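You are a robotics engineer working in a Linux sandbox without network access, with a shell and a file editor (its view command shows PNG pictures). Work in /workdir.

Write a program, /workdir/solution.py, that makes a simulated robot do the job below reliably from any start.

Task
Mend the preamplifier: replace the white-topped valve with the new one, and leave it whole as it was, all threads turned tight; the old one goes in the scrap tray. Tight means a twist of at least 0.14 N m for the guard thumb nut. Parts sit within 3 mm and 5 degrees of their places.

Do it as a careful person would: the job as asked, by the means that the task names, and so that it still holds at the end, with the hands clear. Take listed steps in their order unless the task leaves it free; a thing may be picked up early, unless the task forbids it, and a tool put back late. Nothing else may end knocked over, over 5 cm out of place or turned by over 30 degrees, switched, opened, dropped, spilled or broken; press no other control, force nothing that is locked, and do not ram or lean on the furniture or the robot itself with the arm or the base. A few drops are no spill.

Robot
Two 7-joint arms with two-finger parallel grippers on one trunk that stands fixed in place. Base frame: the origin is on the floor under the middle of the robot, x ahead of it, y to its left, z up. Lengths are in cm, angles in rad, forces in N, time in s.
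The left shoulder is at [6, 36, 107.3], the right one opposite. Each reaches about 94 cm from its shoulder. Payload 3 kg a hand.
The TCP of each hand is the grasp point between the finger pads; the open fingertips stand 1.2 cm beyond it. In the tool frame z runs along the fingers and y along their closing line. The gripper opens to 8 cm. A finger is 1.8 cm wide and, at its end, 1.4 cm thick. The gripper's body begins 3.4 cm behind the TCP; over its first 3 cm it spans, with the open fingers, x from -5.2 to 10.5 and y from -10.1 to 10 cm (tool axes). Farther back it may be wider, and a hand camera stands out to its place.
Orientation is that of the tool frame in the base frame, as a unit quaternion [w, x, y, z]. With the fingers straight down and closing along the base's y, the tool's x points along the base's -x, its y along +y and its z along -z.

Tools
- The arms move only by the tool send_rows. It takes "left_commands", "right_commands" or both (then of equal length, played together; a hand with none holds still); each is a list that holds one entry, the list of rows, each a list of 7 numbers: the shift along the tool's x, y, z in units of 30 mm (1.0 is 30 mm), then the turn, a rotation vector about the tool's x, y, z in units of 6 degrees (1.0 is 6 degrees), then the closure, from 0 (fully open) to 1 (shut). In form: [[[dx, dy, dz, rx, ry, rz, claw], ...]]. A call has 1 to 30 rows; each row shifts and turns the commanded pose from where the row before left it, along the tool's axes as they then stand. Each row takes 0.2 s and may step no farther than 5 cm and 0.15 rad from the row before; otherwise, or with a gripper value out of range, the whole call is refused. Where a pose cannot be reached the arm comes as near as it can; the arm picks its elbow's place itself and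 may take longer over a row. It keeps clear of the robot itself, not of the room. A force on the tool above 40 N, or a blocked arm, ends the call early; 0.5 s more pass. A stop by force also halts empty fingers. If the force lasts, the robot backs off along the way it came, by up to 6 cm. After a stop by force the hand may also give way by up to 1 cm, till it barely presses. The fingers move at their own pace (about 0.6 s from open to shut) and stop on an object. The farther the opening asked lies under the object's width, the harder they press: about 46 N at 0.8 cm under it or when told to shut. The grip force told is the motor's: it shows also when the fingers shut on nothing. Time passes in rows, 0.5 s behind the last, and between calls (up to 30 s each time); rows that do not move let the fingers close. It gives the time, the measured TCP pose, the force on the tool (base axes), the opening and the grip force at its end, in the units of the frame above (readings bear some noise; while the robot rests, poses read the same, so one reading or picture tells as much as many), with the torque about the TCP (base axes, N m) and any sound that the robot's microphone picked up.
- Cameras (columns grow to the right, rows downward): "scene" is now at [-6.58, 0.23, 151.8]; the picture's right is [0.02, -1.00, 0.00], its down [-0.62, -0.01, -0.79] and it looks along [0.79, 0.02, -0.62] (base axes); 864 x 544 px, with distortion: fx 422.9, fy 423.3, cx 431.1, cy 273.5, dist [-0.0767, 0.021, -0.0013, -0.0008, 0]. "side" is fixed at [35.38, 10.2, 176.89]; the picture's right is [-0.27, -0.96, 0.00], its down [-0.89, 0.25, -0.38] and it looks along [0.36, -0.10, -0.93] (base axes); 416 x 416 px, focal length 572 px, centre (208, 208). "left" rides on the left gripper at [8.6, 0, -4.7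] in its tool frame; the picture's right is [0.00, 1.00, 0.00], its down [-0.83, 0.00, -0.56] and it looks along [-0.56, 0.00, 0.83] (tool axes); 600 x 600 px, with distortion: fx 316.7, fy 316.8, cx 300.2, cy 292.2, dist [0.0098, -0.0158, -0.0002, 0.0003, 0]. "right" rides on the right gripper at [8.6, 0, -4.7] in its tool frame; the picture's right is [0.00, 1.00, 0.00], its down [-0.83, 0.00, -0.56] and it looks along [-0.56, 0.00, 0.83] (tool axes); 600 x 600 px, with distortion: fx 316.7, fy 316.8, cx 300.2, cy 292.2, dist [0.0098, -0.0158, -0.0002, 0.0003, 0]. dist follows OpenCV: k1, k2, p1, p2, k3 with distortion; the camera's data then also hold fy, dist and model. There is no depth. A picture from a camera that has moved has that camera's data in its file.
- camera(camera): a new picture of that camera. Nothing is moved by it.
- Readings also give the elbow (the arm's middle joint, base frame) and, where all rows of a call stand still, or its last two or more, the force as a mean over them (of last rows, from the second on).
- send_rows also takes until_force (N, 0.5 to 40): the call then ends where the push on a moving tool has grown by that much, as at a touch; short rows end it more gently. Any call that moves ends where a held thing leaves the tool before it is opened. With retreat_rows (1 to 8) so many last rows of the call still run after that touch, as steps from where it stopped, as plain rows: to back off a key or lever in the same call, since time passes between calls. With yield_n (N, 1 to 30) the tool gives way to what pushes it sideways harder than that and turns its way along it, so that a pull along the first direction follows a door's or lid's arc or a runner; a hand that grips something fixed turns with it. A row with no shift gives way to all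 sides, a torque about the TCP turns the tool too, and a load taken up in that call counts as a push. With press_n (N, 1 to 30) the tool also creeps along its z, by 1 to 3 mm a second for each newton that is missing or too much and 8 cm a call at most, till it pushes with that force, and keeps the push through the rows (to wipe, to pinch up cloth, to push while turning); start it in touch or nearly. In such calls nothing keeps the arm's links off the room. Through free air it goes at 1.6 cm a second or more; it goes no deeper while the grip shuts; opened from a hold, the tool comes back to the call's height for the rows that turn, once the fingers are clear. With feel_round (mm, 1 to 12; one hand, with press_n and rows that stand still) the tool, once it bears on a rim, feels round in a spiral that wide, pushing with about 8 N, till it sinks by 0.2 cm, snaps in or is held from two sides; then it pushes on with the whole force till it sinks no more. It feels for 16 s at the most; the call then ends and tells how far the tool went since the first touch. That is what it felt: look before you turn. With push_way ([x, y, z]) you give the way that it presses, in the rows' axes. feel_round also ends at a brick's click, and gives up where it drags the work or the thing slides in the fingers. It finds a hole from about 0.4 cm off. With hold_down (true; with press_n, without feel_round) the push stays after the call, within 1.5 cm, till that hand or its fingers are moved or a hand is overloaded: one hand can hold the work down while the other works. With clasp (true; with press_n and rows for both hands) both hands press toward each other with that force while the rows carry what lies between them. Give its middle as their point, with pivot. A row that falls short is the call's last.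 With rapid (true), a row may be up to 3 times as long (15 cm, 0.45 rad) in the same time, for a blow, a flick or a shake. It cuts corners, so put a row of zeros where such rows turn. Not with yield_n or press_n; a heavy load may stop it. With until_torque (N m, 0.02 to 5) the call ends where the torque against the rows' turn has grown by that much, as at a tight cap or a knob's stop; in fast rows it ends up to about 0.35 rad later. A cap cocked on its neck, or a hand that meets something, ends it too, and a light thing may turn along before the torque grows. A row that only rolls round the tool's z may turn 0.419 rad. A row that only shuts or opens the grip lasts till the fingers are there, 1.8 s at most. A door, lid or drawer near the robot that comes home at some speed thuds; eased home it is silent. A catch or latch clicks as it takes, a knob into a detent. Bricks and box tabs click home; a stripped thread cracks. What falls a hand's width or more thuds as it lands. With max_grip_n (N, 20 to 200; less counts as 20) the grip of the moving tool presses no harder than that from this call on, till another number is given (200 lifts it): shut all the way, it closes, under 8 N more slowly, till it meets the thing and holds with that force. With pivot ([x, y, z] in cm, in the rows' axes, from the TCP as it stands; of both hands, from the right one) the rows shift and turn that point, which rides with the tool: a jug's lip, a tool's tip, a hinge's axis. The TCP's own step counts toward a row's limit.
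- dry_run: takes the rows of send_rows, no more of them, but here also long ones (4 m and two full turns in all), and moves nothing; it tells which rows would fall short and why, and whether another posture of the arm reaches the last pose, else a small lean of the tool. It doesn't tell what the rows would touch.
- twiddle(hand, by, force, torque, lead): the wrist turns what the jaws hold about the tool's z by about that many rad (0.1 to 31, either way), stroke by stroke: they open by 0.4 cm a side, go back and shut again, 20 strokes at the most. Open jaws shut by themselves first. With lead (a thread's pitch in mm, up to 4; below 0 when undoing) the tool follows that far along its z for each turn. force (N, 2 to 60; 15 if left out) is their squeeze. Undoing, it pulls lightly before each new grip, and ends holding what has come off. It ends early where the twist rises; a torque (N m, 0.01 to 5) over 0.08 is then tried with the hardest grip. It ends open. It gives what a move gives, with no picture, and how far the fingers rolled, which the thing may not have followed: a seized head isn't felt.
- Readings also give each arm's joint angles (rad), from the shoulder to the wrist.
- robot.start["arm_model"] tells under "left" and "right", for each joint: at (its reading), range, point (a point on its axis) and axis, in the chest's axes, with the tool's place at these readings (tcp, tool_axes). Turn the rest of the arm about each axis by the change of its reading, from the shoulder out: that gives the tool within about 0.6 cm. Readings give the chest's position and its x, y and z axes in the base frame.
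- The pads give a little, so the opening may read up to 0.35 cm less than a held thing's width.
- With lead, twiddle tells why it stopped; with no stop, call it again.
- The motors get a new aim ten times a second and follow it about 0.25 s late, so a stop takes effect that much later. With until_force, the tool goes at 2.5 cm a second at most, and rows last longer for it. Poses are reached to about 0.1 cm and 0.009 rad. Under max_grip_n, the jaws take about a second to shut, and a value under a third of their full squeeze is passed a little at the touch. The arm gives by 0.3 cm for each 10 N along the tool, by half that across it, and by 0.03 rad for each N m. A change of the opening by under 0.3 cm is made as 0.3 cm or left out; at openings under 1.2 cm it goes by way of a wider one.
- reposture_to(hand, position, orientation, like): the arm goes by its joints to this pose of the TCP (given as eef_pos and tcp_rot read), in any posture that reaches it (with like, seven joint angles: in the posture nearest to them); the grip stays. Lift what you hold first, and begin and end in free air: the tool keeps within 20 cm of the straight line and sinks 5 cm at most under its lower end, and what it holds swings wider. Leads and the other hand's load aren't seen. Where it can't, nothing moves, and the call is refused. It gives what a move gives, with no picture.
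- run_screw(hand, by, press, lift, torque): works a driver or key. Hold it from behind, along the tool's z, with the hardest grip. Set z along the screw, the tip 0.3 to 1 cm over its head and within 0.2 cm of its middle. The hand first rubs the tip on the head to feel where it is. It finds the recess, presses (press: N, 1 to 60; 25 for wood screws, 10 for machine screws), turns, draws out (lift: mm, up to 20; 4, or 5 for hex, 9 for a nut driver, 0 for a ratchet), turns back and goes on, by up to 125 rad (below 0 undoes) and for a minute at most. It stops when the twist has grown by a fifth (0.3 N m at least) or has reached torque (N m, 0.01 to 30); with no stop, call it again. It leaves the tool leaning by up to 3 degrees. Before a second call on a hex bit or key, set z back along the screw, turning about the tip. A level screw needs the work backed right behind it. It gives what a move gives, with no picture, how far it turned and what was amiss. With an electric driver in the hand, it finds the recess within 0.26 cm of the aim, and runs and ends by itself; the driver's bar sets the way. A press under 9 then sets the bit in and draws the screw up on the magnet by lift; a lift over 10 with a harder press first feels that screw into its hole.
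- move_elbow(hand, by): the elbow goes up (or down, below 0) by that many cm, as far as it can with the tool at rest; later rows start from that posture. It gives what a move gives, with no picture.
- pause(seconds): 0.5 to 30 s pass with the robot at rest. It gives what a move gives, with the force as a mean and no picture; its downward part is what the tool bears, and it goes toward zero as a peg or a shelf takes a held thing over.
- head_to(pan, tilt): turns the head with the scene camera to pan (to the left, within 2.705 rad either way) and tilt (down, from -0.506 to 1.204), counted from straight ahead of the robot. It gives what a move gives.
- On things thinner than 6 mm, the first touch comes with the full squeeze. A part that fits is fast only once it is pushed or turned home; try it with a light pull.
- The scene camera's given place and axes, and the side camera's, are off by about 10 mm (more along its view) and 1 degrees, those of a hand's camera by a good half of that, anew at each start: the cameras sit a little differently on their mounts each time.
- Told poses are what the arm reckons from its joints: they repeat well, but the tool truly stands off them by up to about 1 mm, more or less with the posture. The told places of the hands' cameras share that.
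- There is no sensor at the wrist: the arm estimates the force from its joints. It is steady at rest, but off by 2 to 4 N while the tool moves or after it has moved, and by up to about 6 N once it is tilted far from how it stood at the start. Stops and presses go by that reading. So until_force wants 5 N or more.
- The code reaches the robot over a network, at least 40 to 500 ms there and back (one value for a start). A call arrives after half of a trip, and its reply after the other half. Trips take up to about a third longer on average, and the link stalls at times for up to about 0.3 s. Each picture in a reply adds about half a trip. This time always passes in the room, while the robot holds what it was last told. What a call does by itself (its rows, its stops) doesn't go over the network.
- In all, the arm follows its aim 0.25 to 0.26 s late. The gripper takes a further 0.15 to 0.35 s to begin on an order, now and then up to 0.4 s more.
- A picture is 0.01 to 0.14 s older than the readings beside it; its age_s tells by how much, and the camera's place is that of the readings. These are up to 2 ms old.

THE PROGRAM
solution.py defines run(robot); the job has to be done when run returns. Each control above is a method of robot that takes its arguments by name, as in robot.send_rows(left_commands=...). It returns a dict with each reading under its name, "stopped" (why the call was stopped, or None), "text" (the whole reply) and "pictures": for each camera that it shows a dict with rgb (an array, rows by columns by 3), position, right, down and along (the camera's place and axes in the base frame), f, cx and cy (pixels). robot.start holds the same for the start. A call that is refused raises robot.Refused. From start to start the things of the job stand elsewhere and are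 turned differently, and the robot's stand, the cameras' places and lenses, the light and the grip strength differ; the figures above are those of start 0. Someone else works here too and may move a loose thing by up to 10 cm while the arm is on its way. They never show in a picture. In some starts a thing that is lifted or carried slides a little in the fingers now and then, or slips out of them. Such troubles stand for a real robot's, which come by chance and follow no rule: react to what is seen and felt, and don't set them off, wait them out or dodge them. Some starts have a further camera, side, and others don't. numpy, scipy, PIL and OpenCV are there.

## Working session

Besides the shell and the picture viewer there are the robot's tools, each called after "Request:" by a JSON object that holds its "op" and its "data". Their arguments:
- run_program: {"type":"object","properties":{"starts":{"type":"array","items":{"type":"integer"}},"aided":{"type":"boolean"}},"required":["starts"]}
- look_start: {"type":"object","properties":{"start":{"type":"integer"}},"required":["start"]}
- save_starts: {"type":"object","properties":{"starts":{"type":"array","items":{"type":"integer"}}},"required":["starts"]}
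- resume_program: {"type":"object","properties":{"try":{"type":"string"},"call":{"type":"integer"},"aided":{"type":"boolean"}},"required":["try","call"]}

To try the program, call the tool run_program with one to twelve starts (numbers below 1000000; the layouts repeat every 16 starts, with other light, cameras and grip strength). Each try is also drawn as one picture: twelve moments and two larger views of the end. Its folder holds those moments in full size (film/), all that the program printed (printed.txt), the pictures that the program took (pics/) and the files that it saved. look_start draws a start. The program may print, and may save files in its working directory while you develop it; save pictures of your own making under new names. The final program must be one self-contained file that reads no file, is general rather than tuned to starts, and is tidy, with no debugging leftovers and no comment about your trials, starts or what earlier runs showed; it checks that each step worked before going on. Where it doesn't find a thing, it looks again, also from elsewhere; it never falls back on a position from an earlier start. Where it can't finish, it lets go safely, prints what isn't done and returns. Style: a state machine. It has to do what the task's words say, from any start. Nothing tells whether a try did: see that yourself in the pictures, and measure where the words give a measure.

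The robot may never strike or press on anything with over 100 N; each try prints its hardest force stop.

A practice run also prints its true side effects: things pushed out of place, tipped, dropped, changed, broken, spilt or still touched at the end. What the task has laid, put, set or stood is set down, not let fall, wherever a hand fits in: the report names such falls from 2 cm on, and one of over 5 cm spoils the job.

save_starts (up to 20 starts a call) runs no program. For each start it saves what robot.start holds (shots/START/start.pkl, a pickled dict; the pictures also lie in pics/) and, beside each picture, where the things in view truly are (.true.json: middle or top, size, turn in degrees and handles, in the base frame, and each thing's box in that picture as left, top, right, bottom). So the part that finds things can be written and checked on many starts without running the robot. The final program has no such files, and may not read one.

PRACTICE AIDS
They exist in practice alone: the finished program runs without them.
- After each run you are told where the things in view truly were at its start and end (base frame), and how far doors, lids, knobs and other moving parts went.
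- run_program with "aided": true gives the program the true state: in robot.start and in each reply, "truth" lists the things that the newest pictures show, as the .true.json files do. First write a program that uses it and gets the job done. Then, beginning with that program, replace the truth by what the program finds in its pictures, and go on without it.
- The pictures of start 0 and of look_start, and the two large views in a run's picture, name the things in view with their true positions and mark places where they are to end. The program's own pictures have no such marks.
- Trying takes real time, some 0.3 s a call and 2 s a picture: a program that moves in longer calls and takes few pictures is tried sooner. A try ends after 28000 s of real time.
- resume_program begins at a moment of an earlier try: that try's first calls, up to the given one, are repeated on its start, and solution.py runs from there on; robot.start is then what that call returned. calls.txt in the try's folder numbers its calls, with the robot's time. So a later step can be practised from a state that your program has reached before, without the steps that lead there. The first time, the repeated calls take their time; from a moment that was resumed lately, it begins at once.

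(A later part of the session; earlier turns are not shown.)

```bash
cd /workdir; ls; wc -l src/*.py; cat src/00_head.py src/10_geometry.py src/15_parts.py
```

```text
__pycache__
dev
pics
runs
shots
solution.py
src
start0
summ.py
    14 src/00_head.py
   229 src/10_geometry.py
   127 src/15_parts.py
   260 src/20_vision.py
   230 src/30_arm.py
   205 src/40_room.py
   474 src/50_skills.py
   513 src/60_job.py
  2052 total
import itertools
from collections import Counter
from contextlib import suppress
from enum import Enum
from typing import NamedTuple

import cv2
import numpy as np
from scipy.ndimage import binary_opening
from scipy.sparse import coo_matrix
from scipy.sparse.csgraph import connected_components
from scipy.spatial import KDTree
from scipy.spatial.transform import Rotation

# ---------------------------------------------------------------- geometry (cm; poses are 4 x 4)

EX, EY, EZ = np.eye(3)


def unit(v):
    return v / np.maximum(np.linalg.norm(v, axis=-1, keepdims=True), 1e-12)


def pose(p=(0, 0, 0), R=np.eye(3)):
    T = np.zeros((*np.broadcast_shapes(np.shape(p)[:-1], np.shape(R)[:-2]), 4, 4))
    T[..., :3, :3], T[..., :3, 3], T[..., 3, 3] = R, p, 1
    return T


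def rotation(v):
    """The matrices for rotation vectors."""
    return Rotation.from_rotvec(np.reshape(v, (-1, 3))).as_matrix().reshape(*np.shape(v), 3)


def frame(p, x, y, z):
    """The pose with these axes, squared up."""
    u, _, v = np.linalg.svd(np.array([x, y, z], float).T)
    return pose(p, u @ v)


def shift(x=0.0, y=0.0, z=0.0):
    return pose((x, y, z))


def turn(axis, degrees):
    return pose(R=rotation(axis * np.radians(degrees)))


def twist(v):
    """The pose for six numbers: a shift and a rotation vector."""
    return pose(v[..., :3], rotation(v[..., 3:]))


def rotvec(R):
    return Rotation.from_matrix(R[:3, :3]).as_rotvec()


def inv(T):
    return pose(-T[:3, :3].T @ T[:3, 3], T[:3, :3].T)


def carry(T, P):
    return np.asarray(P, float) @ T[:3, :3].T + T[:3, 3]


def heading(v):
    return float(np.degrees(np.arctan2(v[1], v[0])))


def wrap(degrees):
    return (degrees + 180.0) % 360.0 - 180.0


def between(a, b):
    """The angle between two directions, in degrees."""
    return float(np.degrees(np.arccos(np.clip(unit(a) @ unit(b), -1, 1))))


def apart(A, B):
    """How far two poses differ: (cm, degrees)."""
    D = inv(A) @ B
    return float(np.linalg.norm(D[:3, 3])), float(np.degrees(np.linalg.norm(rotvec(D))))


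def raised(T, dz):
    return shift(z=dz) @ T


def lattice(xs, ys, zs):
    return np.array(list(itertools.product(xs, ys, zs)), float)


def stroke(a, b, step):
    """Points and tangents along a straight edge."""
    a, b = np.asarray(a, float), np.asarray(b, float)
    n = max(2, int(np.linalg.norm(b - a) / step))
    return a + np.outer((np.arange(n) + 0.5) / n, b - a), np.tile(unit(b - a), (n, 1))


def circle(centre, r, step):
    """Points and tangents round a circle about z."""
    t = np.linspace(0, 2 * np.pi, max(12, int(2 * np.pi * r / step)), endpoint=False)
    return (np.asarray(centre, float) + r * np.stack([np.cos(t), np.sin(t), 0 * t], 1),
            np.stack([-np.sin(t), np.cos(t), 0 * t], 1))


class Box:
    """A block between two corners. Its edges count as outline unless it is plain."""

    def __init__(self, lo, hi, plain=False):
        self.lo, self.hi = np.minimum(lo, hi).astype(float), np.maximum(lo, hi).astype(float)
        self.plain = plain

    def outline(self, eye, step):
        edges, ends = [], (self.lo, self.hi)
        for k in range(0 if self.plain else 3):
            i, j = (k + 1) % 3, (k + 2) % 3
            for si, sj in itertools.product((0, 1), repeat=2):
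                if (eye[i] - ends[si][i]) * (si - 0.5) > 0 or (eye[j] - ends[sj][j]) * (sj - 0.5) > 0:
                    a, b = self.lo.copy(), self.hi.copy()
                    a[i] = b[i] = ends[si][i]
                    a[j] = b[j] = ends[sj][j]
                    edges.append(stroke(a, b, step))
        return edges

    def hides(self, eye, P):
        d = P - eye
        d = np.where(np.abs(d) < 1e-9, 1e-9, d)
        t0, t1 = (self.lo + 0.03 - eye) / d, (self.hi - 0.03 - eye) / d
        return np.maximum(np.minimum(t0, t1).max(-1), 0) < np.minimum(np.maximum(t0, t1).min(-1), 1)

    def distance(self, P):
        q = np.maximum(self.lo - P, P - self.hi)
        return np.linalg.norm(np.maximum(q, 0), axis=-1) + np.minimum(q.max(-1), 0)

    def skin(self, step):
        ticks = [np.linspace(a, b, 2 + int((b - a) / step)) for a, b in zip(self.lo, self.hi)]
        P = np.stack(np.meshgrid(*ticks), -1).reshape(-1, 3)
        return P[self.distance(P) > -1e-6]


class Round:
    """An upright cylinder from z0 to z1; `rims` tells which of its two rims show as edges."""

    def __init__(self, r, z0, z1, y=0.0, rims=(True, True), plain=False):
        self.r, self.z0, self.z1, self.xy, self.rims, self.plain = r, z0, z1, np.array([0, y], float), rims, plain

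    def outline(self, eye, step):
        if self.plain:
            return []
        edges = [circle((*self.xy, z), self.r, step) for z, shown in zip((self.z0, self.z1), self.rims) if shown]
        off = eye[:2] - self.xy
        for side in (-1, 1) if self.r < np.linalg.norm(off) else ():
            t = np.arctan2(off[1], off[0]) + side * np.arccos(self.r / np.linalg.norm(off))
            foot = self.xy + self.r * np.array([np.cos(t), np.sin(t)])
            edges.append(stroke((*foot, self.z0), (*foot, self.z1), step))
        return edges

    def hides(self, eye, P):
        d, off = P - eye, eye[:2] - self.xy
        a, b = np.maximum((d[..., :2] ** 2).sum(-1), 1e-9), d[..., :2] @ off
        disc = b * b - a * (off @ off - (self.r - 0.03) ** 2)
        root = np.sqrt(np.maximum(disc, 0))
        dz = np.where(np.abs(d[..., 2]) < 1e-9, 1e-9, d[..., 2])
        t0, t1 = (self.z0 + 0.02 - eye[2]) / dz, (self.z1 - 0.02 - eye[2]) / dz
        enter = np.maximum(np.maximum((-b - root) / a, np.minimum(t0, t1)), 0)
        return (disc > 0) & (enter < np.minimum(np.minimum((-b + root) / a, np.maximum(t0, t1)), 1))

    def distance(self, P):
        q = np.stack([np.linalg.norm(P[..., :2] - self.xy, axis=-1) - self.r,
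                      np.maximum(self.z0 - P[..., 2], P[..., 2] - self.z1)], -1)
        return np.linalg.norm(np.maximum(q, 0), axis=-1) + np.minimum(q.max(-1), 0)

    def skin(self, step):
        heights = np.linspace(self.z0, self.z1, 2 + int((self.z1 - self.z0) / step))
        return np.vstack([circle((*self.xy, z), self.r, step)[0] for z in heights])


class Dome:
    """The upper half of a ball of radius r about a point z up the axis, flattened to a height."""

    def __init__(self, r, z, height):
        self.centre, self.size = z * EZ, np.array([r, r, height])

    def outline(self, eye, step):
        e = (eye - self.centre) / self.size
        across = unit(np.cross(e, EZ + 1e-6 * EX))
        F = frame(e / (e @ e), across, np.cross(unit(e), across), unit(e))
        P, D = circle((0, 0, 0), np.sqrt(max(1 - 1 / (e @ e), 0)), step / self.size[0])
        upper = carry(F, P)[:, 2] > 0
        return [(self.centre + carry(F, P[upper]) * self.size, unit(D[upper] @ F[:3, :3].T * self.size))]

    def hides(self, eye, P):
        e, d = (eye - self.centre) / self.size, (P - eye) / self.size
        nearest = e + d * np.clip(-(d @ e) / (d * d).sum(-1), 0, 1)[..., None]
        return np.linalg.norm(nearest, axis=-1) < 0.97

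    def distance(self, P):
        return (np.linalg.norm((P - self.centre) / self.size, axis=-1) - 1) * self.size[2]

    def skin(self, step):
        return self.centre + np.vstack([circle((0, 0, np.sin(a)), np.cos(a), step)[0] for a in (0.5, 1.0, 1.4)]) * self.size


class Hole:
    """The mouth of a hole in a face that looks up (+1) or down (-1); it is outline only."""

    def __init__(self, r, z, x=0.0, y=0.0, facing=1):
        self.r, self.centre, self.facing = r, np.array([x, y, z], float), facing

    def outline(self, eye, step):
        seen = self.facing * unit(eye - self.centre)[2] > 0.2
        return [circle(self.centre, self.r, step / 3)] if seen else []


def solids(shapes):
    return [s for s in shapes if not isinstance(s, Hole)]


def skin(shapes, step):
    return np.vstack([s.skin(step) for s in solids(shapes)])


def hidden(bodies, eye, P):
    """Which points the bodies, given as (shapes, pose), hide from the eye."""
    gone = np.zeros(P.shape[:-1], bool)
    for shapes, T in bodies:
        local_eye, local = carry(inv(T), eye), carry(inv(T), P)
        for s in solids(shapes):
            gone |= s.hides(local_eye, local)
    return gone


def distance(bodies, P):
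    """How far each point is from the nearest of the bodies."""
    least = np.full(P.shape[:-1], 99.0)
    for shapes, T in bodies:
        local = carry(inv(T), P)
        for s in solids(shapes):
            least = np.minimum(least, s.distance(local))
    return least


# ---------------------------------------------------------------- the parts


class Kind:
    """One sort of part: its shapes, points inside it by their tint, and how it can rest on the bench."""

    def __init__(self, shapes, tints, rests=(np.eye(4),), yaws=(0,)):
        self.shapes, self.tints, self.rests, self.yaws = shapes, tints, rests, yaws
        self.skin = skin(shapes, 0.7)
        self.middle = np.vstack(list(tints.values())).mean(0)
        self.round = len(yaws) == 1

    def nearest_likeness(self, T, before):
        """The turn about its own axis that leaves a part at T looking the same and brings it nearest to `before`."""
        period = 1 if self.round else self.yaws.stop if self.yaws.start == 0 else 360
        if before is None or period == 360:
            return np.eye(4)
        return turn(EZ, period * round(heading((inv(T) @ before)[:3, 0]) / period))

    def border(self, T):
        """Points on the bench just outside the part's footprint."""
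        P = carry(T, self.skin)
        hull = cv2.convexHull(P[:, :2].astype(np.float32))[:, 0]
        rim = np.vstack([np.linspace(a, b, 12) for a, b in zip(hull, np.roll(hull, -1, 0))])
        run = np.cumsum(np.linalg.norm(np.diff(rim, axis=0, prepend=rim[:1]), axis=1))
        rim = rim[np.searchsorted(run, np.linspace(0, run[-1], 20, endpoint=False))]
        out = unit(np.roll(rim, -1, 0) - np.roll(rim, 1, 0))[:, ::-1] * (1, -1)
        return np.column_stack([rim + 1.1 * out, np.full(len(rim), P[:, 2].min())])


STUD_Y, STUD_TOP, SOCKET_TOP, CHASSIS_TOP = 5.6, 15.5, 6.05, 4.45
AMP = Kind(
    [Box((-3.82, -7.95, 0), (7.19, 7.95, CHASSIS_TOP)), Box((4.17, -3.94, CHASSIS_TOP), (6.88, 3.94, 8.41)),
     Box((-4.9, -6.45, 1.55), (-3.82, -1.7, 3.15), plain=True), Round(1.66, CHASSIS_TOP, SOCKET_TOP),
     *[s for y in (-STUD_Y, STUD_Y) for s in (Round(0.5, CHASSIS_TOP, 13.4, y=y, rims=(False, True)),
                                              Round(0.24, 13.4, STUD_TOP - 0.1, y=y, rims=(False, False)))]],
    {"pale": np.vstack([lattice([-3], [-0.5, 1.5, 3.5, 7], [3]), lattice([-3, 0, 3], [-7.2, 7.2], [3.8])]),
     "grey": lattice([5.5], [-3, 0, 3], [7.5])},
    yaws=range(-30, 31, 6))
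NUT = Kind(
    [Round(0.65, 0, 0.39, plain=True), Round(1.05, 0.39, 1.51), Hole(0.25, 1.51)],
    {"brass": lattice([-0.55, 0.55], [-0.55, 0.55], [0.6, 1.1])})
PLATE = Kind(
    [Box((-2.18, -6.8, 0), (2.18, 6.8, 0.98)), Hole(1.19, 0.98), Hole(0.33, 0.98, y=-STUD_Y), Hole(0.33, 0.98, y=STUD_Y)],
    {"dark": lattice([-1.5, 1.5], [-6, -3, 0, 3, 6], [0.5])},
    yaws=range(0, 180, 10))
SHIELD = Kind(
    [Round(1.92, 0, 8.55), Round(1.8, 8.55, 8.65, plain=True), Hole(1.03, 8.65)],
    {"grey": circle((0, 0, 8.65), 1.4, 0.7)[0], "dim": lattice([-0.25, 0.25], [-0.25, 0.25], [8.65])})
LYING = shift(z=1.55) @ turn(EY, 92.4) @ shift(z=-4.1)
VALVE = Kind(
    [Round(0.38, 0, 1.4, rims=(False, False)), Round(0.92, 0.4, 1.4, rims=(False, False)), Round(1.53, 1.4, 3.38),
     Round(1.39, 3.38, 7.0, rims=(False, False)), Dome(1.39, 7.0, 1.2)],
    {"black": lattice([-0.7, 0.7], [-0.7, 0.7], [1.9, 2.8]), "grey": lattice([-0.4, 0.4], [-0.4, 0.4], [1, 4.2, 5.6, 7])},
    rests=(LYING,), yaws=range(0, 360, 15))
HOLDER = Kind(
    [Box((-2.5, -2.5, 0), (2.5, 2.5, 2.0)), Hole(1.04, 2.0)],
    {"shade": lattice([-0.3, 0.3], [-0.3, 0.3], [2]), "wood": circle((0, 0, 2), 1.85, 0.9)[0]},
    yaws=range(0, 90, 15))
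IN_HOLDER = shift(z=0.6)
FULL_HOLDER = Kind(
    HOLDER.shapes,
    {"grey": lattice([-0.5, 0.5], [-0.5, 0.5], [4.5, 6, 7.5])},
    yaws=HOLDER.yaws)
TRAY_INSIDE, TRAY_RIM = np.array([5.7, 3.2, 0.4]), 2.4
TRAY = Kind(
    [Box((-6.17, -3.6, 0), (6.17, 3.6, 2.2))],
    {"red": lattice([-5.2, -2, 2, 5.2], [-2.7, 0, 2.7], [1.2])},
    yaws=range(0, 180, 12))


class Part:
    """A thing of the job. It rides on its parent (another part or a hand) or stands on the bench by itself."""

    def __init__(self, name, kind, parent=None, local=None):
        self.name, self.kind, self.parent, self.local = name, kind, parent, local
        self.seat, self.lost, self.dropped, self.pull = local, parent is None, False, EZ

    @property
    def base(self):
        """The lowest of the parts that it rides on, or itself."""
        return self.parent.base if isinstance(self.parent, Part) else self

    @property
    def placed(self):
        """Whether it has been seen anywhere yet."""
        return self.base.local is not None

    @property
    def known(self):
        return not self.base.lost

    @property
    def pose(self):
        return self.local if self.parent is None else self.parent.pose @ self.local

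    @pose.setter
    def pose(self, T):
        self.local = T if self.parent is None else inv(self.parent.pose) @ T

    @property
    def body(self):
        return self.kind.shapes, self.pose

    @property
    def middle(self):
        return carry(self.pose, self.kind.middle)

    def attach(self, parent, T=None):
        T = self.pose if T is None else T
        self.parent, self.lost, self.dropped = parent, False, False
        self.pose = T


def finger_shapes(gap, grow=0.0):
    """The fingers, in the tool frame."""
    return [Box((-0.92 - grow, s * (gap / 2 - grow), z0), (0.92 + grow, s * (gap / 2 + thick + grow), z1 + grow))
            for s in (-1, 1) for z0, z1, thick in ((-0.8, 1.2, 1.5), (-1.8, -0.8, 2.1), (-3.4, -1.8, 2.65))]


PALM = [Box((-2.6, -10.2, -6.0), (2.6, 10.2, -3.4))]
HAND = [*PALM, Box((-3.2, -10.3, -10.5), (3.2, 10.3, -6.0)), Box((-5.4, -1.8, -10.0), (-2.0, 1.8, -5.6)),
        Box((6.8, -1.6, -7.0), (10.6, 1.6, -3.2)), Box((3.0, -1.0, -12.0), (9.0, 1.0, -6.5)),
        Round(4.6, -14.0, -10.0), Round(5.6, -26.0, -14.0)]
HAND_SKIN = skin(HAND, 2.0)
```

```bash
cd /workdir; cat src/20_vision.py src/30_arm.py
```

```text
# ---------------------------------------------------------------- seeing


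class Camera:
    """What is learnt about a hand's camera: how it truly sits on its mount, and the bench's colour in it."""

    def __init__(self):
        self.fix, self.wood = np.eye(4), None


class View:
    """A hand camera's picture, free of distortion, with the hand as it stood."""

    def __init__(self, picture, camera, hand, gap):
        self.K = np.array([[picture["f"], 0, picture["cx"]], [0, picture.get("fy", picture["f"]), picture["cy"]], [0, 0, 1]])
        self.size = picture["rgb"].shape[1::-1]
        maps = cv2.initUndistortRectifyMap(self.K, np.array(picture.get("dist", np.zeros(5)), float), None,
                                           self.K, self.size, cv2.CV_32FC1)
        rgb = cv2.remap(np.ascontiguousarray(picture["rgb"], np.float32), *maps, cv2.INTER_CUBIC, borderMode=cv2.BORDER_REPLICATE)
        self.rgb = cv2.GaussianBlur(rgb.clip(0, 255), (0, 0), 0.7)
        self.told = frame(*(picture[k] for k in ("position", "right", "down", "along")))
        self.camera, self.hand, self.gap, self.tints = camera, hand, gap, None
        self.masks = [(PALM + finger_shapes(gap, 0.15), hand)]

    @property
    def eye(self):
        return self.told @ self.camera.fix

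    def pixels(self, P):
        Q = carry(inv(self.eye), P)
        return Q[..., :2] / np.maximum(Q[..., 2:], 0.1) * self.K.diagonal()[:2] + self.K[:2, 2]

    def read(self, image, P):
        """An image's values where the points appear."""
        uv = np.clip(self.pixels(P).round().astype(int), 0, np.array(self.size) - 1)
        return image[uv[..., 1], uv[..., 0]]

    def sort_colours(self, bench, bodies=()):
        """Rates each pixel for each tint, against the wood at these points of the bench."""
        bench = bench[self.shows(bench, bodies)]
        if len(bench) > 40:
            self.camera.wood = np.median(self.read(self.rgb, bench), 0)
        wood = np.median(self.rgb, (0, 1)) if self.camera.wood is None else self.camera.wood
        q = np.log((cv2.GaussianBlur(self.rgb, (0, 0), 1.1) + 2) / (wood + 2)).astype(np.float32)
        light, warm, cool = q.mean(-1), q[..., 0] - q[..., 1], q[..., 2] - q[..., 1]
        above = lambda value, limit, span: np.clip(0.5 + (value - limit) / span, 0, 1)
        grey, red = above(cool - warm, 0.15, 0.14), above(warm, 0.35, 0.3)
        tints = {"grey": grey, "red": red, "pale": grey * above(light, -0.4, 0.3),
                 "dark": grey * above(-light, 0.3, 0.3), "black": np.maximum(grey * above(-light, 0.6, 0.4), above(-light, 0.9, 0.4)),
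                 "dim": above(-light, 0.2, 0.6), "shade": above(-light, 0.7, 0.5),
                 "wood": (1 - grey) * (1 - red) * above(light, -0.9, 0.3),
                 "brass": (1 - red) * (1 - grey) * np.maximum(above(-cool, 0.12, 0.12), 0.7 * above(-light, 0.3, 0.2))}
        self.tints = {name: (255 * share).astype(np.uint8) for name, share in tints.items()}

    def tint(self, name, P, treat=lambda image: image):
        """How much of a tint the picture has where the points appear, from 0 to 1."""
        return self.read(treat(self.tints[name]), P) / 255

    def shows(self, P, bodies=(), border=3):
        """Which points are in the picture and hidden neither by the masks (hands and their loads) nor by the bodies."""
        uv = self.pixels(P)
        inside = (uv > border).all(-1) & (uv < np.array(self.size) - border).all(-1) & (carry(inv(self.eye), P)[..., 2] > 1)
        return inside & ~hidden([*self.masks, *bodies], self.eye[:3, 3], P)

    def open_area(self, margin):
        """The pixels that the hand leaves free."""
        mask = np.ones(self.size[::-1], np.uint8)
        for s in PALM + finger_shapes(self.gap):
            P = carry(self.hand, s.skin(1.0))
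            P = P[carry(inv(self.eye), P)[:, 2] > 1.0]
            cv2.fillConvexPoly(mask, cv2.convexHull(self.pixels(P).round().astype(np.int32)), 0)
        return cv2.erode(mask, np.ones((2 * margin + 1,) * 2, np.uint8), borderValue=1)


def stereo(a, b):
    """The points that two views from side by side (a left of b) agree on."""
    base = b.eye[:3, 3] - a.eye[:3, 3]
    down = unit(np.cross(a.eye[:3, 2], base))
    level = frame(a.eye[:3, 3], unit(base), down, np.cross(unit(base), down))
    warps = [a.K @ level[:3, :3].T @ v.eye[:3, :3] @ np.linalg.inv(v.K) for v in (a, b)]
    pad = lambda image: cv2.copyMakeBorder(image, 0, 0, 96, 0, cv2.BORDER_CONSTANT)
    left, right = (pad(cv2.warpPerspective(v.rgb, H, a.size).astype(np.uint8))
                   for v, H in zip((a, b), warps))
    free = [cv2.warpPerspective(v.open_area(22), H, a.size, flags=cv2.INTER_NEAREST) for v, H in zip((a, b), warps)]
    matcher = cv2.StereoSGBM_create(0, 96, 7, P1=600, P2=4000, disp12MaxDiff=1, preFilterCap=31, uniquenessRatio=15,
                                    speckleWindowSize=150, speckleRange=1, mode=cv2.STEREO_SGBM_MODE_HH)
    disparity = matcher.compute(left, right)[:, 96:] / 16.0
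    v, u = np.nonzero((disparity > 12) & (free[0] > 0))
    d = disparity[v, u]
    good = (u - d > 6) & (free[1][v, np.maximum(u - d, 0).astype(int)] > 0)
    depth = a.K[0, 0] * np.linalg.norm(base) / d
    Q = np.stack([(u - a.K[0, 2]) / a.K[0, 0], (v - a.K[1, 2]) / a.K[1, 1], np.ones_like(d)], 1) * depth[:, None]
    return carry(level, Q[good])


def outline(view, bodies, others):
    """The visible points of the bodies' outline: their places, pixels and normals, and the pixels that each
    moves along its normal for a cm's move along x, y and z."""
    eye, points, tangents = view.eye, [np.zeros((0, 3))], [np.zeros((0, 3))]
    for shapes, T in bodies:
        local = carry(inv(T), eye[:3, 3])
        step = np.clip(np.linalg.norm(local - (0, 0, 4)) / 70, 0.12, 0.6)
        for shape in shapes:
            for P, D in shape.outline(local, step):
                points.append(carry(T, P))
                tangents.append(D @ T[:3, :3].T)
    P, D = np.vstack(points), np.vstack(tangents)
    seen = view.shows(P, [*bodies, *others], 5)
    P, D = P[seen], D[seen]
    uv, Q = view.pixels(P), carry(inv(eye), P)
    normals = unit(view.pixels(P + 0.01 * D) - uv)[:, ::-1] * (1, -1)
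    g = normals * view.K.diagonal()[:2] / Q[:, 2:]
    return P, uv, normals, np.column_stack([g, -(g * Q[:, :2]).sum(1) / Q[:, 2]]) @ eye[:3, :3].T


def slopes(view, uv, normals, width):
    """How steeply the colour changes along each normal, in half-pixel steps from -width to width."""
    along, profile = np.arange(-width - 0.5, width + 0.51, 0.5), 0
    for off in (-1.5, 0, 1.5):
        at = (uv[:, None] + along[:, None] * normals[:, None] + off * normals[:, None, ::-1] * (-1, 1)).astype(np.float32)
        profile = profile + cv2.remap(view.rgb, at[..., 0], at[..., 1], cv2.INTER_LINEAR, borderMode=cv2.BORDER_REPLICATE) / 3
    return np.linalg.norm(profile[:, 2:] - profile[:, :-2], axis=2)


def nearest_edges(slope):
    """For each row of slopes, how far from the middle the likeliest edge lies (px), and how strong it is."""
    along = (np.arange(slope.shape[1]) - slope.shape[1] // 2) / 2
    peak = (slope[:, 1:-1] >= slope[:, 2:]) & (slope[:, 1:-1] > slope[:, :-2])
    merit = np.where(peak, np.sqrt(slope[:, 1:-1]) * np.exp(-0.5 * (along[1:-1] / (0.6 * along[-1])) ** 2), 0)
    k, row = merit.argmax(1) + 1, np.arange(len(slope))
    a, b, c = slope[row, k - 1], slope[row, k], slope[row, k + 1]
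    found = merit.max(1) > 0
    return (along[k] + 0.25 * (a - c) / np.minimum(a - 2 * b + c, -1e-6)) * found, b * found


def vote(J, slope):
    """The move, in units of its spread, that puts most of the outline on edges; J gives the pixels for a unit."""
    dice, every = np.random.default_rng(0), 1 + len(J) // 500
    J, gain = J[::every], np.tanh(slope[::every] / 18).astype(np.float32)
    moves, rows = np.vstack([np.zeros(12), dice.normal(0, 0.85, (2500, 12))]), np.arange(len(J))
    free = np.abs(J).max(0) > 0
    for blur, scatter in ((3.0, 0.25), (2.0, 0.12), (1.0, 0.05), (1.0, 0.0)):
        soft = cv2.GaussianBlur(gain, (0, 1), blur)
        k = np.clip((2 * moves @ J.T + gain.shape[1] / 2).astype(int), 0, gain.shape[1] - 1)
        score = soft[rows, k].mean(1) - 0.006 * (moves[:, free] ** 2).sum(1)
        moves = moves[np.argsort(-score)[:30]]
        moves = np.vstack([moves, np.repeat(moves, 30, 0) + dice.normal(0, scatter, (900, 12))])
    return moves[0]


def fit(views, bodies, about, spread, others=(), camera=None):
    """Moves the bodies as one till their outline lies on the pictures' edges.

    They move in the frame `about`; `spread` gives the likely size of that move along and round each of its axes
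    (cm, degrees; 0 forbids it). With `camera`, its place on the hand is corrected as well.
    Gives the move and the share of the outline that has an edge under it.
    """
    spread = np.r_[spread[:3], np.radians(spread[3:]), np.r_[0.5, 0.5, 0.7, [0.01] * 3] * (camera is not None)]
    total, start, support = np.zeros(12), np.eye(4) if camera is None else camera.fix, 0.0
    for width in (40, 4, 2.5, 2, 2) if camera is None else (40, 12, 9, 6, 4, 3, 3, 2, 2, 2, 2):
        here = about @ twist(total[:6])
        levers, slope = [], []
        for view in views:
            P, uv, normals, g = outline(view, [(s, here @ inv(about) @ T) for s, T in bodies], others)
            if len(P):
                lever = [np.hstack([g @ F[:3, :3], np.cross(P - F[:3, 3], g) @ F[:3, :3]]) for F in (here, view.eye)]
                levers.append(np.hstack([lever[0], -lever[1]]) * spread)
                slope.append(slopes(view, uv, normals, width))
        if sum(map(len, levers)) < 12:
            return np.eye(4), 0.0
        J, slope = np.vstack(levers), np.vstack(slope)
        if width > 20:
            step = vote(J, slope)
        else:
            off, strength = nearest_edges(slope)
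            before, left, trust = total / np.maximum(spread, 1e-9), off * 0.4, np.clip((strength - 4) / 10, 0, 1)
            for _ in range(8):
                weight = trust / (1 + (left / max(0.45, width / 5)) ** 2) ** 2
                step = np.linalg.solve(J.T @ (J * weight[:, None]) + 2 * np.eye(12), J.T @ (weight * off) - 2 * before)
                left = off - J @ step
            support = float(np.mean(trust * (np.abs(left) < 1.2)))
        total += step * spread
        if camera is not None:
            camera.fix = start @ twist(total[6:])
    return about @ twist(total[:6]) @ inv(about), support


def likeness(views, kind, T, moves, seen):
    """How well the colours suit a part at T, shifted by each of the moves; `seen` tells which view shows which."""
    score = np.ones(len(moves))
    groups = [(tint, carry(T, P), 0.0) for tint, P in kind.tints.items()] + [("wood", kind.border(T), 0.35)]
    for tint, P, floor in groups:
        shares = [view.tint(tint, moves[:, None] + P).mean(1) for view in views]
        score *= floor + (1 - floor) * (shares * seen).sum(0) / np.maximum(seen.sum(0), 1)
    return score


def resemblance(views, kind, T, others, riders=()):
    """The likeness at one pose, from the points that show; None where no view shows most of the part."""
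    groups = [(tint, carry(T, P), 0.0) for tint, P in kind.tints.items()]
    views = [view for view in views if view.shows(np.vstack([P for _, P, _ in groups]), others).mean() > 0.7]
    score = 1.0
    for tint, P, floor in groups + [("wood", kind.border(T), 0.35)] if views else ():
        hiding = [*others, *riders] + ([(kind.shapes, T)] if floor else [])
        shown = np.concatenate([view.tint(tint, P[view.shows(P, hiding)]) for view in views])
        score *= floor + (1 - floor) * (float(shown.mean()) if len(shown) else 0.8)
    return score if views else None


def search(views, kind, places, others, riders=(), tries=7):
    """Looks for a part that rests at one of the places: by colour, then by outline. Gives its pose and a rating.

    `riders` are bodies that it carries, in its own frame.
    """
    guesses = []
    for rest in kind.rests:
        middle = places + carry(rest, kind.middle)
        seen = np.array([view.shows(middle, others) for view in views]) & (distance(others, middle) > 0.8)
        if not seen.any():
            continue
        tint = next(iter(kind.tints))
        near = [view.tint(tint, middle, lambda image: cv2.blur(image, (25, 25))) for view in views]
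        keep = (near * seen).sum(0) > 0.06 * seen.sum(0)
        for yaw in kind.yaws if keep.any() else ():
            score = likeness(views, kind, turn(EZ, yaw) @ rest, places[keep], seen[:, keep])
            guesses += [(score[k], places[keep][k], yaw, rest) for k in np.argsort(-score)[:60] if score[k] > 0.12]
    best, tried = (None, 0.0), []
    for _, place, yaw, rest in sorted(guesses, key=lambda guess: -guess[0]):
        if len(tried) == tries:
            break
        if any(np.linalg.norm(place - p) < 1.6 and abs(wrap(yaw - y)) < 25 and r is rest for p, y, r in tried):
            continue
        tried.append((place, yaw, rest))
        F = pose(place) @ turn(EZ, yaw)
        bodies = [(shapes, F @ rest @ T) for shapes, T in [(kind.shapes, np.eye(4)), *riders]]
        move, support = fit(views, bodies, F, (0.8, 0.8, 0, 0, 0, 0 if kind.round else 10), others)
        alike = resemblance(views, kind, move @ F @ rest, others, [(shapes, move @ T) for shapes, T in bodies[1:]])
        rating = support * (alike or 0.0) ** 0.5
        if rating > best[1]:
            best = move @ F @ rest, rating
    return best


def stripe(view, T, others):
    """Where the white stripe is on a standing valve's base: degrees round its axis, and how squarely it was seen."""
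    angles = np.radians(np.arange(0, 360, 1.5))
    out = np.stack([np.cos(angles), np.sin(angles), 0 * angles], 1)
    P = carry(T, 1.58 * out + np.linspace(1.8, 3.0, 7)[:, None, None] * EZ)
    facing = out @ T[:3, :3].T @ unit((view.eye[:3, 3] - T[:3, 3]) * (1, 1, 0))
    uv = view.pixels(P).astype(np.float32)
    light = np.median(np.log(cv2.remap(view.rgb.mean(2), uv[..., 0], uv[..., 1], cv2.INTER_LINEAR) + 5), 0)
    ridge = (light - np.maximum(np.roll(light, 10), np.roll(light, -10))) * ((facing > 0.45) & view.shows(P, others).all(0))
    k = ridge.argmax()
    if ridge[k] < 0.25:
        return None, 0.0
    near = np.arange(-7, 8)
    weight = np.maximum(np.take(light, k + near, mode="wrap") - light[k] + 0.6 * ridge[k], 0)
    return 1.5 * (k + near @ weight / weight.sum()), facing[k]


# ---------------------------------------------------------------- the arms

DOWN = pose(R=np.diag([-1.0, 1.0, -1.0]))
MOUNT = frame((8.6, 0, -4.7), (0, 1, 0), (-0.83, 0, -0.56), (-0.56, 0, 0.83))
TOUCH = 6.0


class Trouble(Exception):
    """A step did not work out."""


def swing(A, B):
    """The turn from A to B, split into a tilt of the tool's axis and a spin about it."""
    a, b = A[:3, 2], B[..., :3, 2]
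    tilt = unit(np.cross(a, b)) * np.arccos(np.clip(b @ a, -1, 1))[..., None]
    tipped = rotation(tilt) @ A[:3, :3]
    return tilt, np.arctan2(*[(B[..., :3, 0] * tipped[..., k]).sum(-1) for k in (1, 0)])


def path(A, B, via=(), laps=0, cm=3.5, degrees=7.0):
    """Poses in small steps from A (left out) to B. A via point is a place and the share of the turn made there."""
    tilt, spin = swing(A, B)
    spin += 2 * np.pi * laps
    angle, legs = np.degrees(np.hypot(np.linalg.norm(tilt), spin)), []
    for (p, s), (q, t) in itertools.pairwise([(A[:3, 3], 0), *via, (B[:3, 3], 1)]):
        n = int(max(1, np.ceil(np.linalg.norm(q - p) / cm), np.ceil((t - s) * angle / degrees)))
        u = np.r_[np.arange(1, n + 1) / n, 1][:, None]
        share = s + (t - s) * u
        legs.append(pose(p + (q - p) * u, rotation(share * tilt) @ A[:3, :3] @ rotation(share * spin * EZ)))
    return legs


class Chain:
    """The kinematics of one arm, from the robot's own model of it; it works on many postures at once."""

    def __init__(self, model, chest):
        self.rest = np.array(model["at"])
        self.low, self.high = np.array(model["range"]).T
        self.points, self.axes = carry(chest, model["point"]), unit(np.array(model["axis"]) @ chest[:3, :3].T)
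        self.tool = chest @ frame(model["tcp"], *model["tool_axes"])
        bent = np.tile(self.rest, (100, 1))
        bent[:, 3] = np.linspace(self.low[3], self.high[3], 100)
        self.low[3] = bent[np.linalg.norm(self.forward(bent)[1][:, 5] - self.points[0], axis=1).argmax(), 3] + 0.1

    def spin_range(self, q):
        """How far the last joint lets the tool spin about its axis from a posture, either way."""
        return np.sort((np.array([self.low[6], self.high[6]]) - q[6]) * np.sign(self.axes[6] @ self.tool[:3, 2]))

    def forward(self, q):
        """The tool's pose, and a point and the direction of each joint's axis."""
        turns, R, t = rotation(self.axes * (q - self.rest)[..., None]), np.eye(3), 0.0
        points, axes = np.empty((*q.shape, 3)), np.empty((*q.shape, 3))
        for k in range(7):
            points[:, k], axes[:, k] = R @ self.points[k] + t, R @ self.axes[k]
            R = R @ turns[:, k]
            t = points[:, k] - R @ self.points[k]
        return pose(t, R) @ self.tool, points, axes

    @staticmethod
    def jacobian(T, points, axes):
        return np.concatenate([np.cross(axes, T[:, None, :3, 3] - points) / 30, axes], 2)

    def step(self, q, goals):
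        """The postures near q at the goals, their room (rad) to the joints' ends, and points from elbow to wrist."""
        for _ in range(4):
            T, points, axes = self.forward(q)
            miss = np.hstack([(goals[:, :3, 3] - T[:, :3, 3]) / 30, np.cross(T[:, :3, :3], goals[:, :3, :3], axis=1).sum(2) / 2])
            if np.abs(miss).max() < 2e-3:
                break
            J = self.jacobian(T, points, axes)
            change = (J @ np.linalg.solve(J.swapaxes(1, 2) @ J + 1e-4 * np.eye(6), miss[..., None]))[..., 0]
            q = np.clip(q + change / np.maximum(1, np.abs(change).max(1, keepdims=True) / 0.6), self.low, self.high)
        room = np.where(np.abs(miss).max(1) < 0.01, np.minimum(q - self.low, self.high - q).min(1), -1.0)
        return q, room, np.linspace(points[:, 3], points[:, 5], 4, axis=1)

    def elbow_up(self, q):
        """The postures with the tool where it is and the elbow as high as it goes."""
        goals = self.forward(q)[0]
        for _ in range(8):
            T, points, axes = self.forward(q)
            idle = np.linalg.svd(self.jacobian(T, points, axes))[0][..., -1]
            rise = (idle[:, :3] * np.cross(axes[:, :3], points[:, 3:4] - points[:, :3])[..., 2]).sum(1, keepdims=True)
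            q = self.step(q + idle * np.clip(rise / 8, -0.4, 0.4), goals)[0]
        return q


class Arm:
    """One arm with its hand and camera."""

    def __init__(self, robot, name, readings):
        self.robot, self.name, self.readings, self.camera = robot, name, readings, Camera()
        self.chain = Chain(readings["arm_model"][name], frame(readings["chest position"], *readings["chest axes"]))
        self.shoulder, self.side = self.chain.points[0], 1 if name == "left" else -1
        self.elbow_room = abs(self.shoulder[1]) + 9
        self.home = pose(self.shoulder + (42, 0, 11)) @ DOWN
        self.home_joints = self.trace(path(self.chain.tool, self.home)[0], self.chain.rest)[0]
        self.claw = 0.0 if self.gap > 7.8 else 1.0

    def reading(self, what):
        return np.array(self.readings[f"{self.name}_{what}"], float)

    @property
    def pose(self):
        w, x, y, z = self.reading("tcp_rot")
        return pose(self.reading("eef_pos"), Rotation.from_quat([x, y, z, w]).as_matrix())

    @property
    def gap(self):
        return float(self.reading("finger_gap"))

    @property
    def down(self):
        """The way that weight pulls along the finger pads, in the tool frame."""
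        return unit(self.pose[2, :3] * (-1, 0, -1))

    @property
    def side_room(self):
        """How far out to its side the hand may go."""
        return self.elbow_room + 14

    @property
    def body(self):
        return HAND + finger_shapes(self.gap), self.pose

    def trace(self, poses, q):
        """Foresees a way through the poses. Gives the last posture, the joints' room and the forearm at each pose,
        and the rows before which the elbow must be raised to keep it from swinging out too far."""
        q, rooms, forearms, halts = q[None], [], [], []
        limit = max(self.elbow_room, self.side * self.chain.forward(q)[1][0, 3, 1] + 0.3)
        for k, T in enumerate(poses):
            ahead = self.chain.step(q, T[None])
            if self.side * ahead[2][0, 0, 1] > limit:
                ahead = self.chain.step(self.chain.elbow_up(q), T[None])
                halts.append(k)
            q, room, forearm = ahead
            rooms.append(room[0] if self.side * forearm[0, 0, 1] < limit else -1.0)
            forearms.append(forearm[0])
        return q[0], np.array(rooms), np.array(forearms), halts

    def reach(self, goals, lift):
        """For each goal the joints' room there and `lift` above it, coming from home, and the forearm there."""
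        above = raised(goals, lift)
        tilt, spin = swing(self.home, goals)
        least = self.chain.spin_range(self.home_joints).mean() - np.pi
        spin = (spin - least) % (2 * np.pi) + least
        q = np.tile(self.home_joints, (len(goals), 1))
        for u in np.arange(1, 9) / 8:
            q, room, forearm = self.chain.step(q, pose(self.home[:3, 3] * (1 - u) + above[:, :3, 3] * u,
                                                 rotation(u * tilt) @ self.home[:3, :3] @ rotation(u * spin[:, None] * EZ)))
        out = self.side * forearm[:, 0, 1] > self.elbow_room - 2
        if out.any():
            q[out] = self.chain.elbow_up(q[out])
        q, below, forearm = self.chain.step(q, goals)
        below[self.side * forearm[:, 0, 1] > self.elbow_room - 1] = -1.0
        return np.minimum(room, below), forearm

    def call(self, tool, **arguments):
        reply = getattr(self.robot, tool)(**arguments)
        self.readings.update(reply)
        return reply

    def picture(self):
        return View(self.call("camera", camera=self.name)["pictures"][self.name], self.camera, self.pose, self.gap)

    def play(self, poses, **options):
        """One row for each pose, from where the hand is. Tells why it stopped early, or None."""
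        steps = [inv(A) @ B for A, B in itertools.pairwise([self.pose, *poses])]
        rows = [[*(S[:3, 3] / 3).tolist(), *(np.degrees(rotvec(S)) / 6).tolist(), self.claw] for S in steps]
        for first in range(0, len(rows), 30):
            stopped = self.call("send_rows", **{f"{self.name}_commands": [rows[first:first + 30]]}, **options)["stopped"]
            if stopped:
                return stopped
        return None

    def follow(self, poses):
        """Goes through the poses in free air."""
        while len(poses):
            halts = self.trace(poses[:30], self.reading("joint angles"))[3]
            if 0 in halts:
                self.call("move_elbow", hand=self.name, by=25)
                halts = self.trace(poses[:30], self.reading("joint angles"))[3]
            count = min(halts, default=30)
            stopped = self.play(poses[:count]) if count else "its elbow has no room"
            if stopped:
                raise Trouble(f"the {self.name} arm was stopped: {stopped}")
            poses = poses[count:]

    def move(self, goal, cm=2.0):
        """A short straight move through free air."""
        stopped = self.play(path(self.pose, goal, cm=cm)[0])
        if stopped:
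            raise Trouble(f"the {self.name} arm was stopped: {stopped}")

    def settle(self, goal, within=0.12):
        """A straight move, repeated for what is left of it sideways."""
        for _ in range(3):
            miss = goal[:3, 3] - self.pose[:3, 3]
            if np.linalg.norm(miss * (1, 1, 0.4)) < within and apart(self.pose, goal)[1] < 0.9:
                break
            self.move(goal)

    def feel(self, goal, cm=0.2):
        """A slow straight move that ends at a touch. Tells whether it was stopped."""
        return bool(self.play(path(self.pose, goal, cm=cm, degrees=2)[0], until_force=TOUCH))

    def creep(self, goal, cm=0.5):
        """A slow straight move that must not meet anything."""
        for _ in range(5):
            before = self.pose
            if not self.feel(goal, cm) or apart(self.pose, goal)[0] < 0.15:
                return
            if apart(before, self.pose)[0] < 0.15:
                break
            cm = 0.2
        raise Trouble(f"the {self.name} hand met something on its way")

    def press(self, force, rows, **options):
        """Pushes straight down for a while."""
        self.play([self.pose] * rows, press_n=force, push_way=(-self.pose[2, :3]).tolist(), **options)

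    def twiddle(self, **arguments):
        reply = self.call("twiddle", hand=self.name, **arguments)
        self.claw = 1.0 if self.reading("grip_force") > 5 else 1 - self.gap / 8.0
        return reply

    def jaws(self, gap):
        self.claw = float(np.clip(1 - gap / 8.0, 0, 1))
        self.play([self.pose])
```

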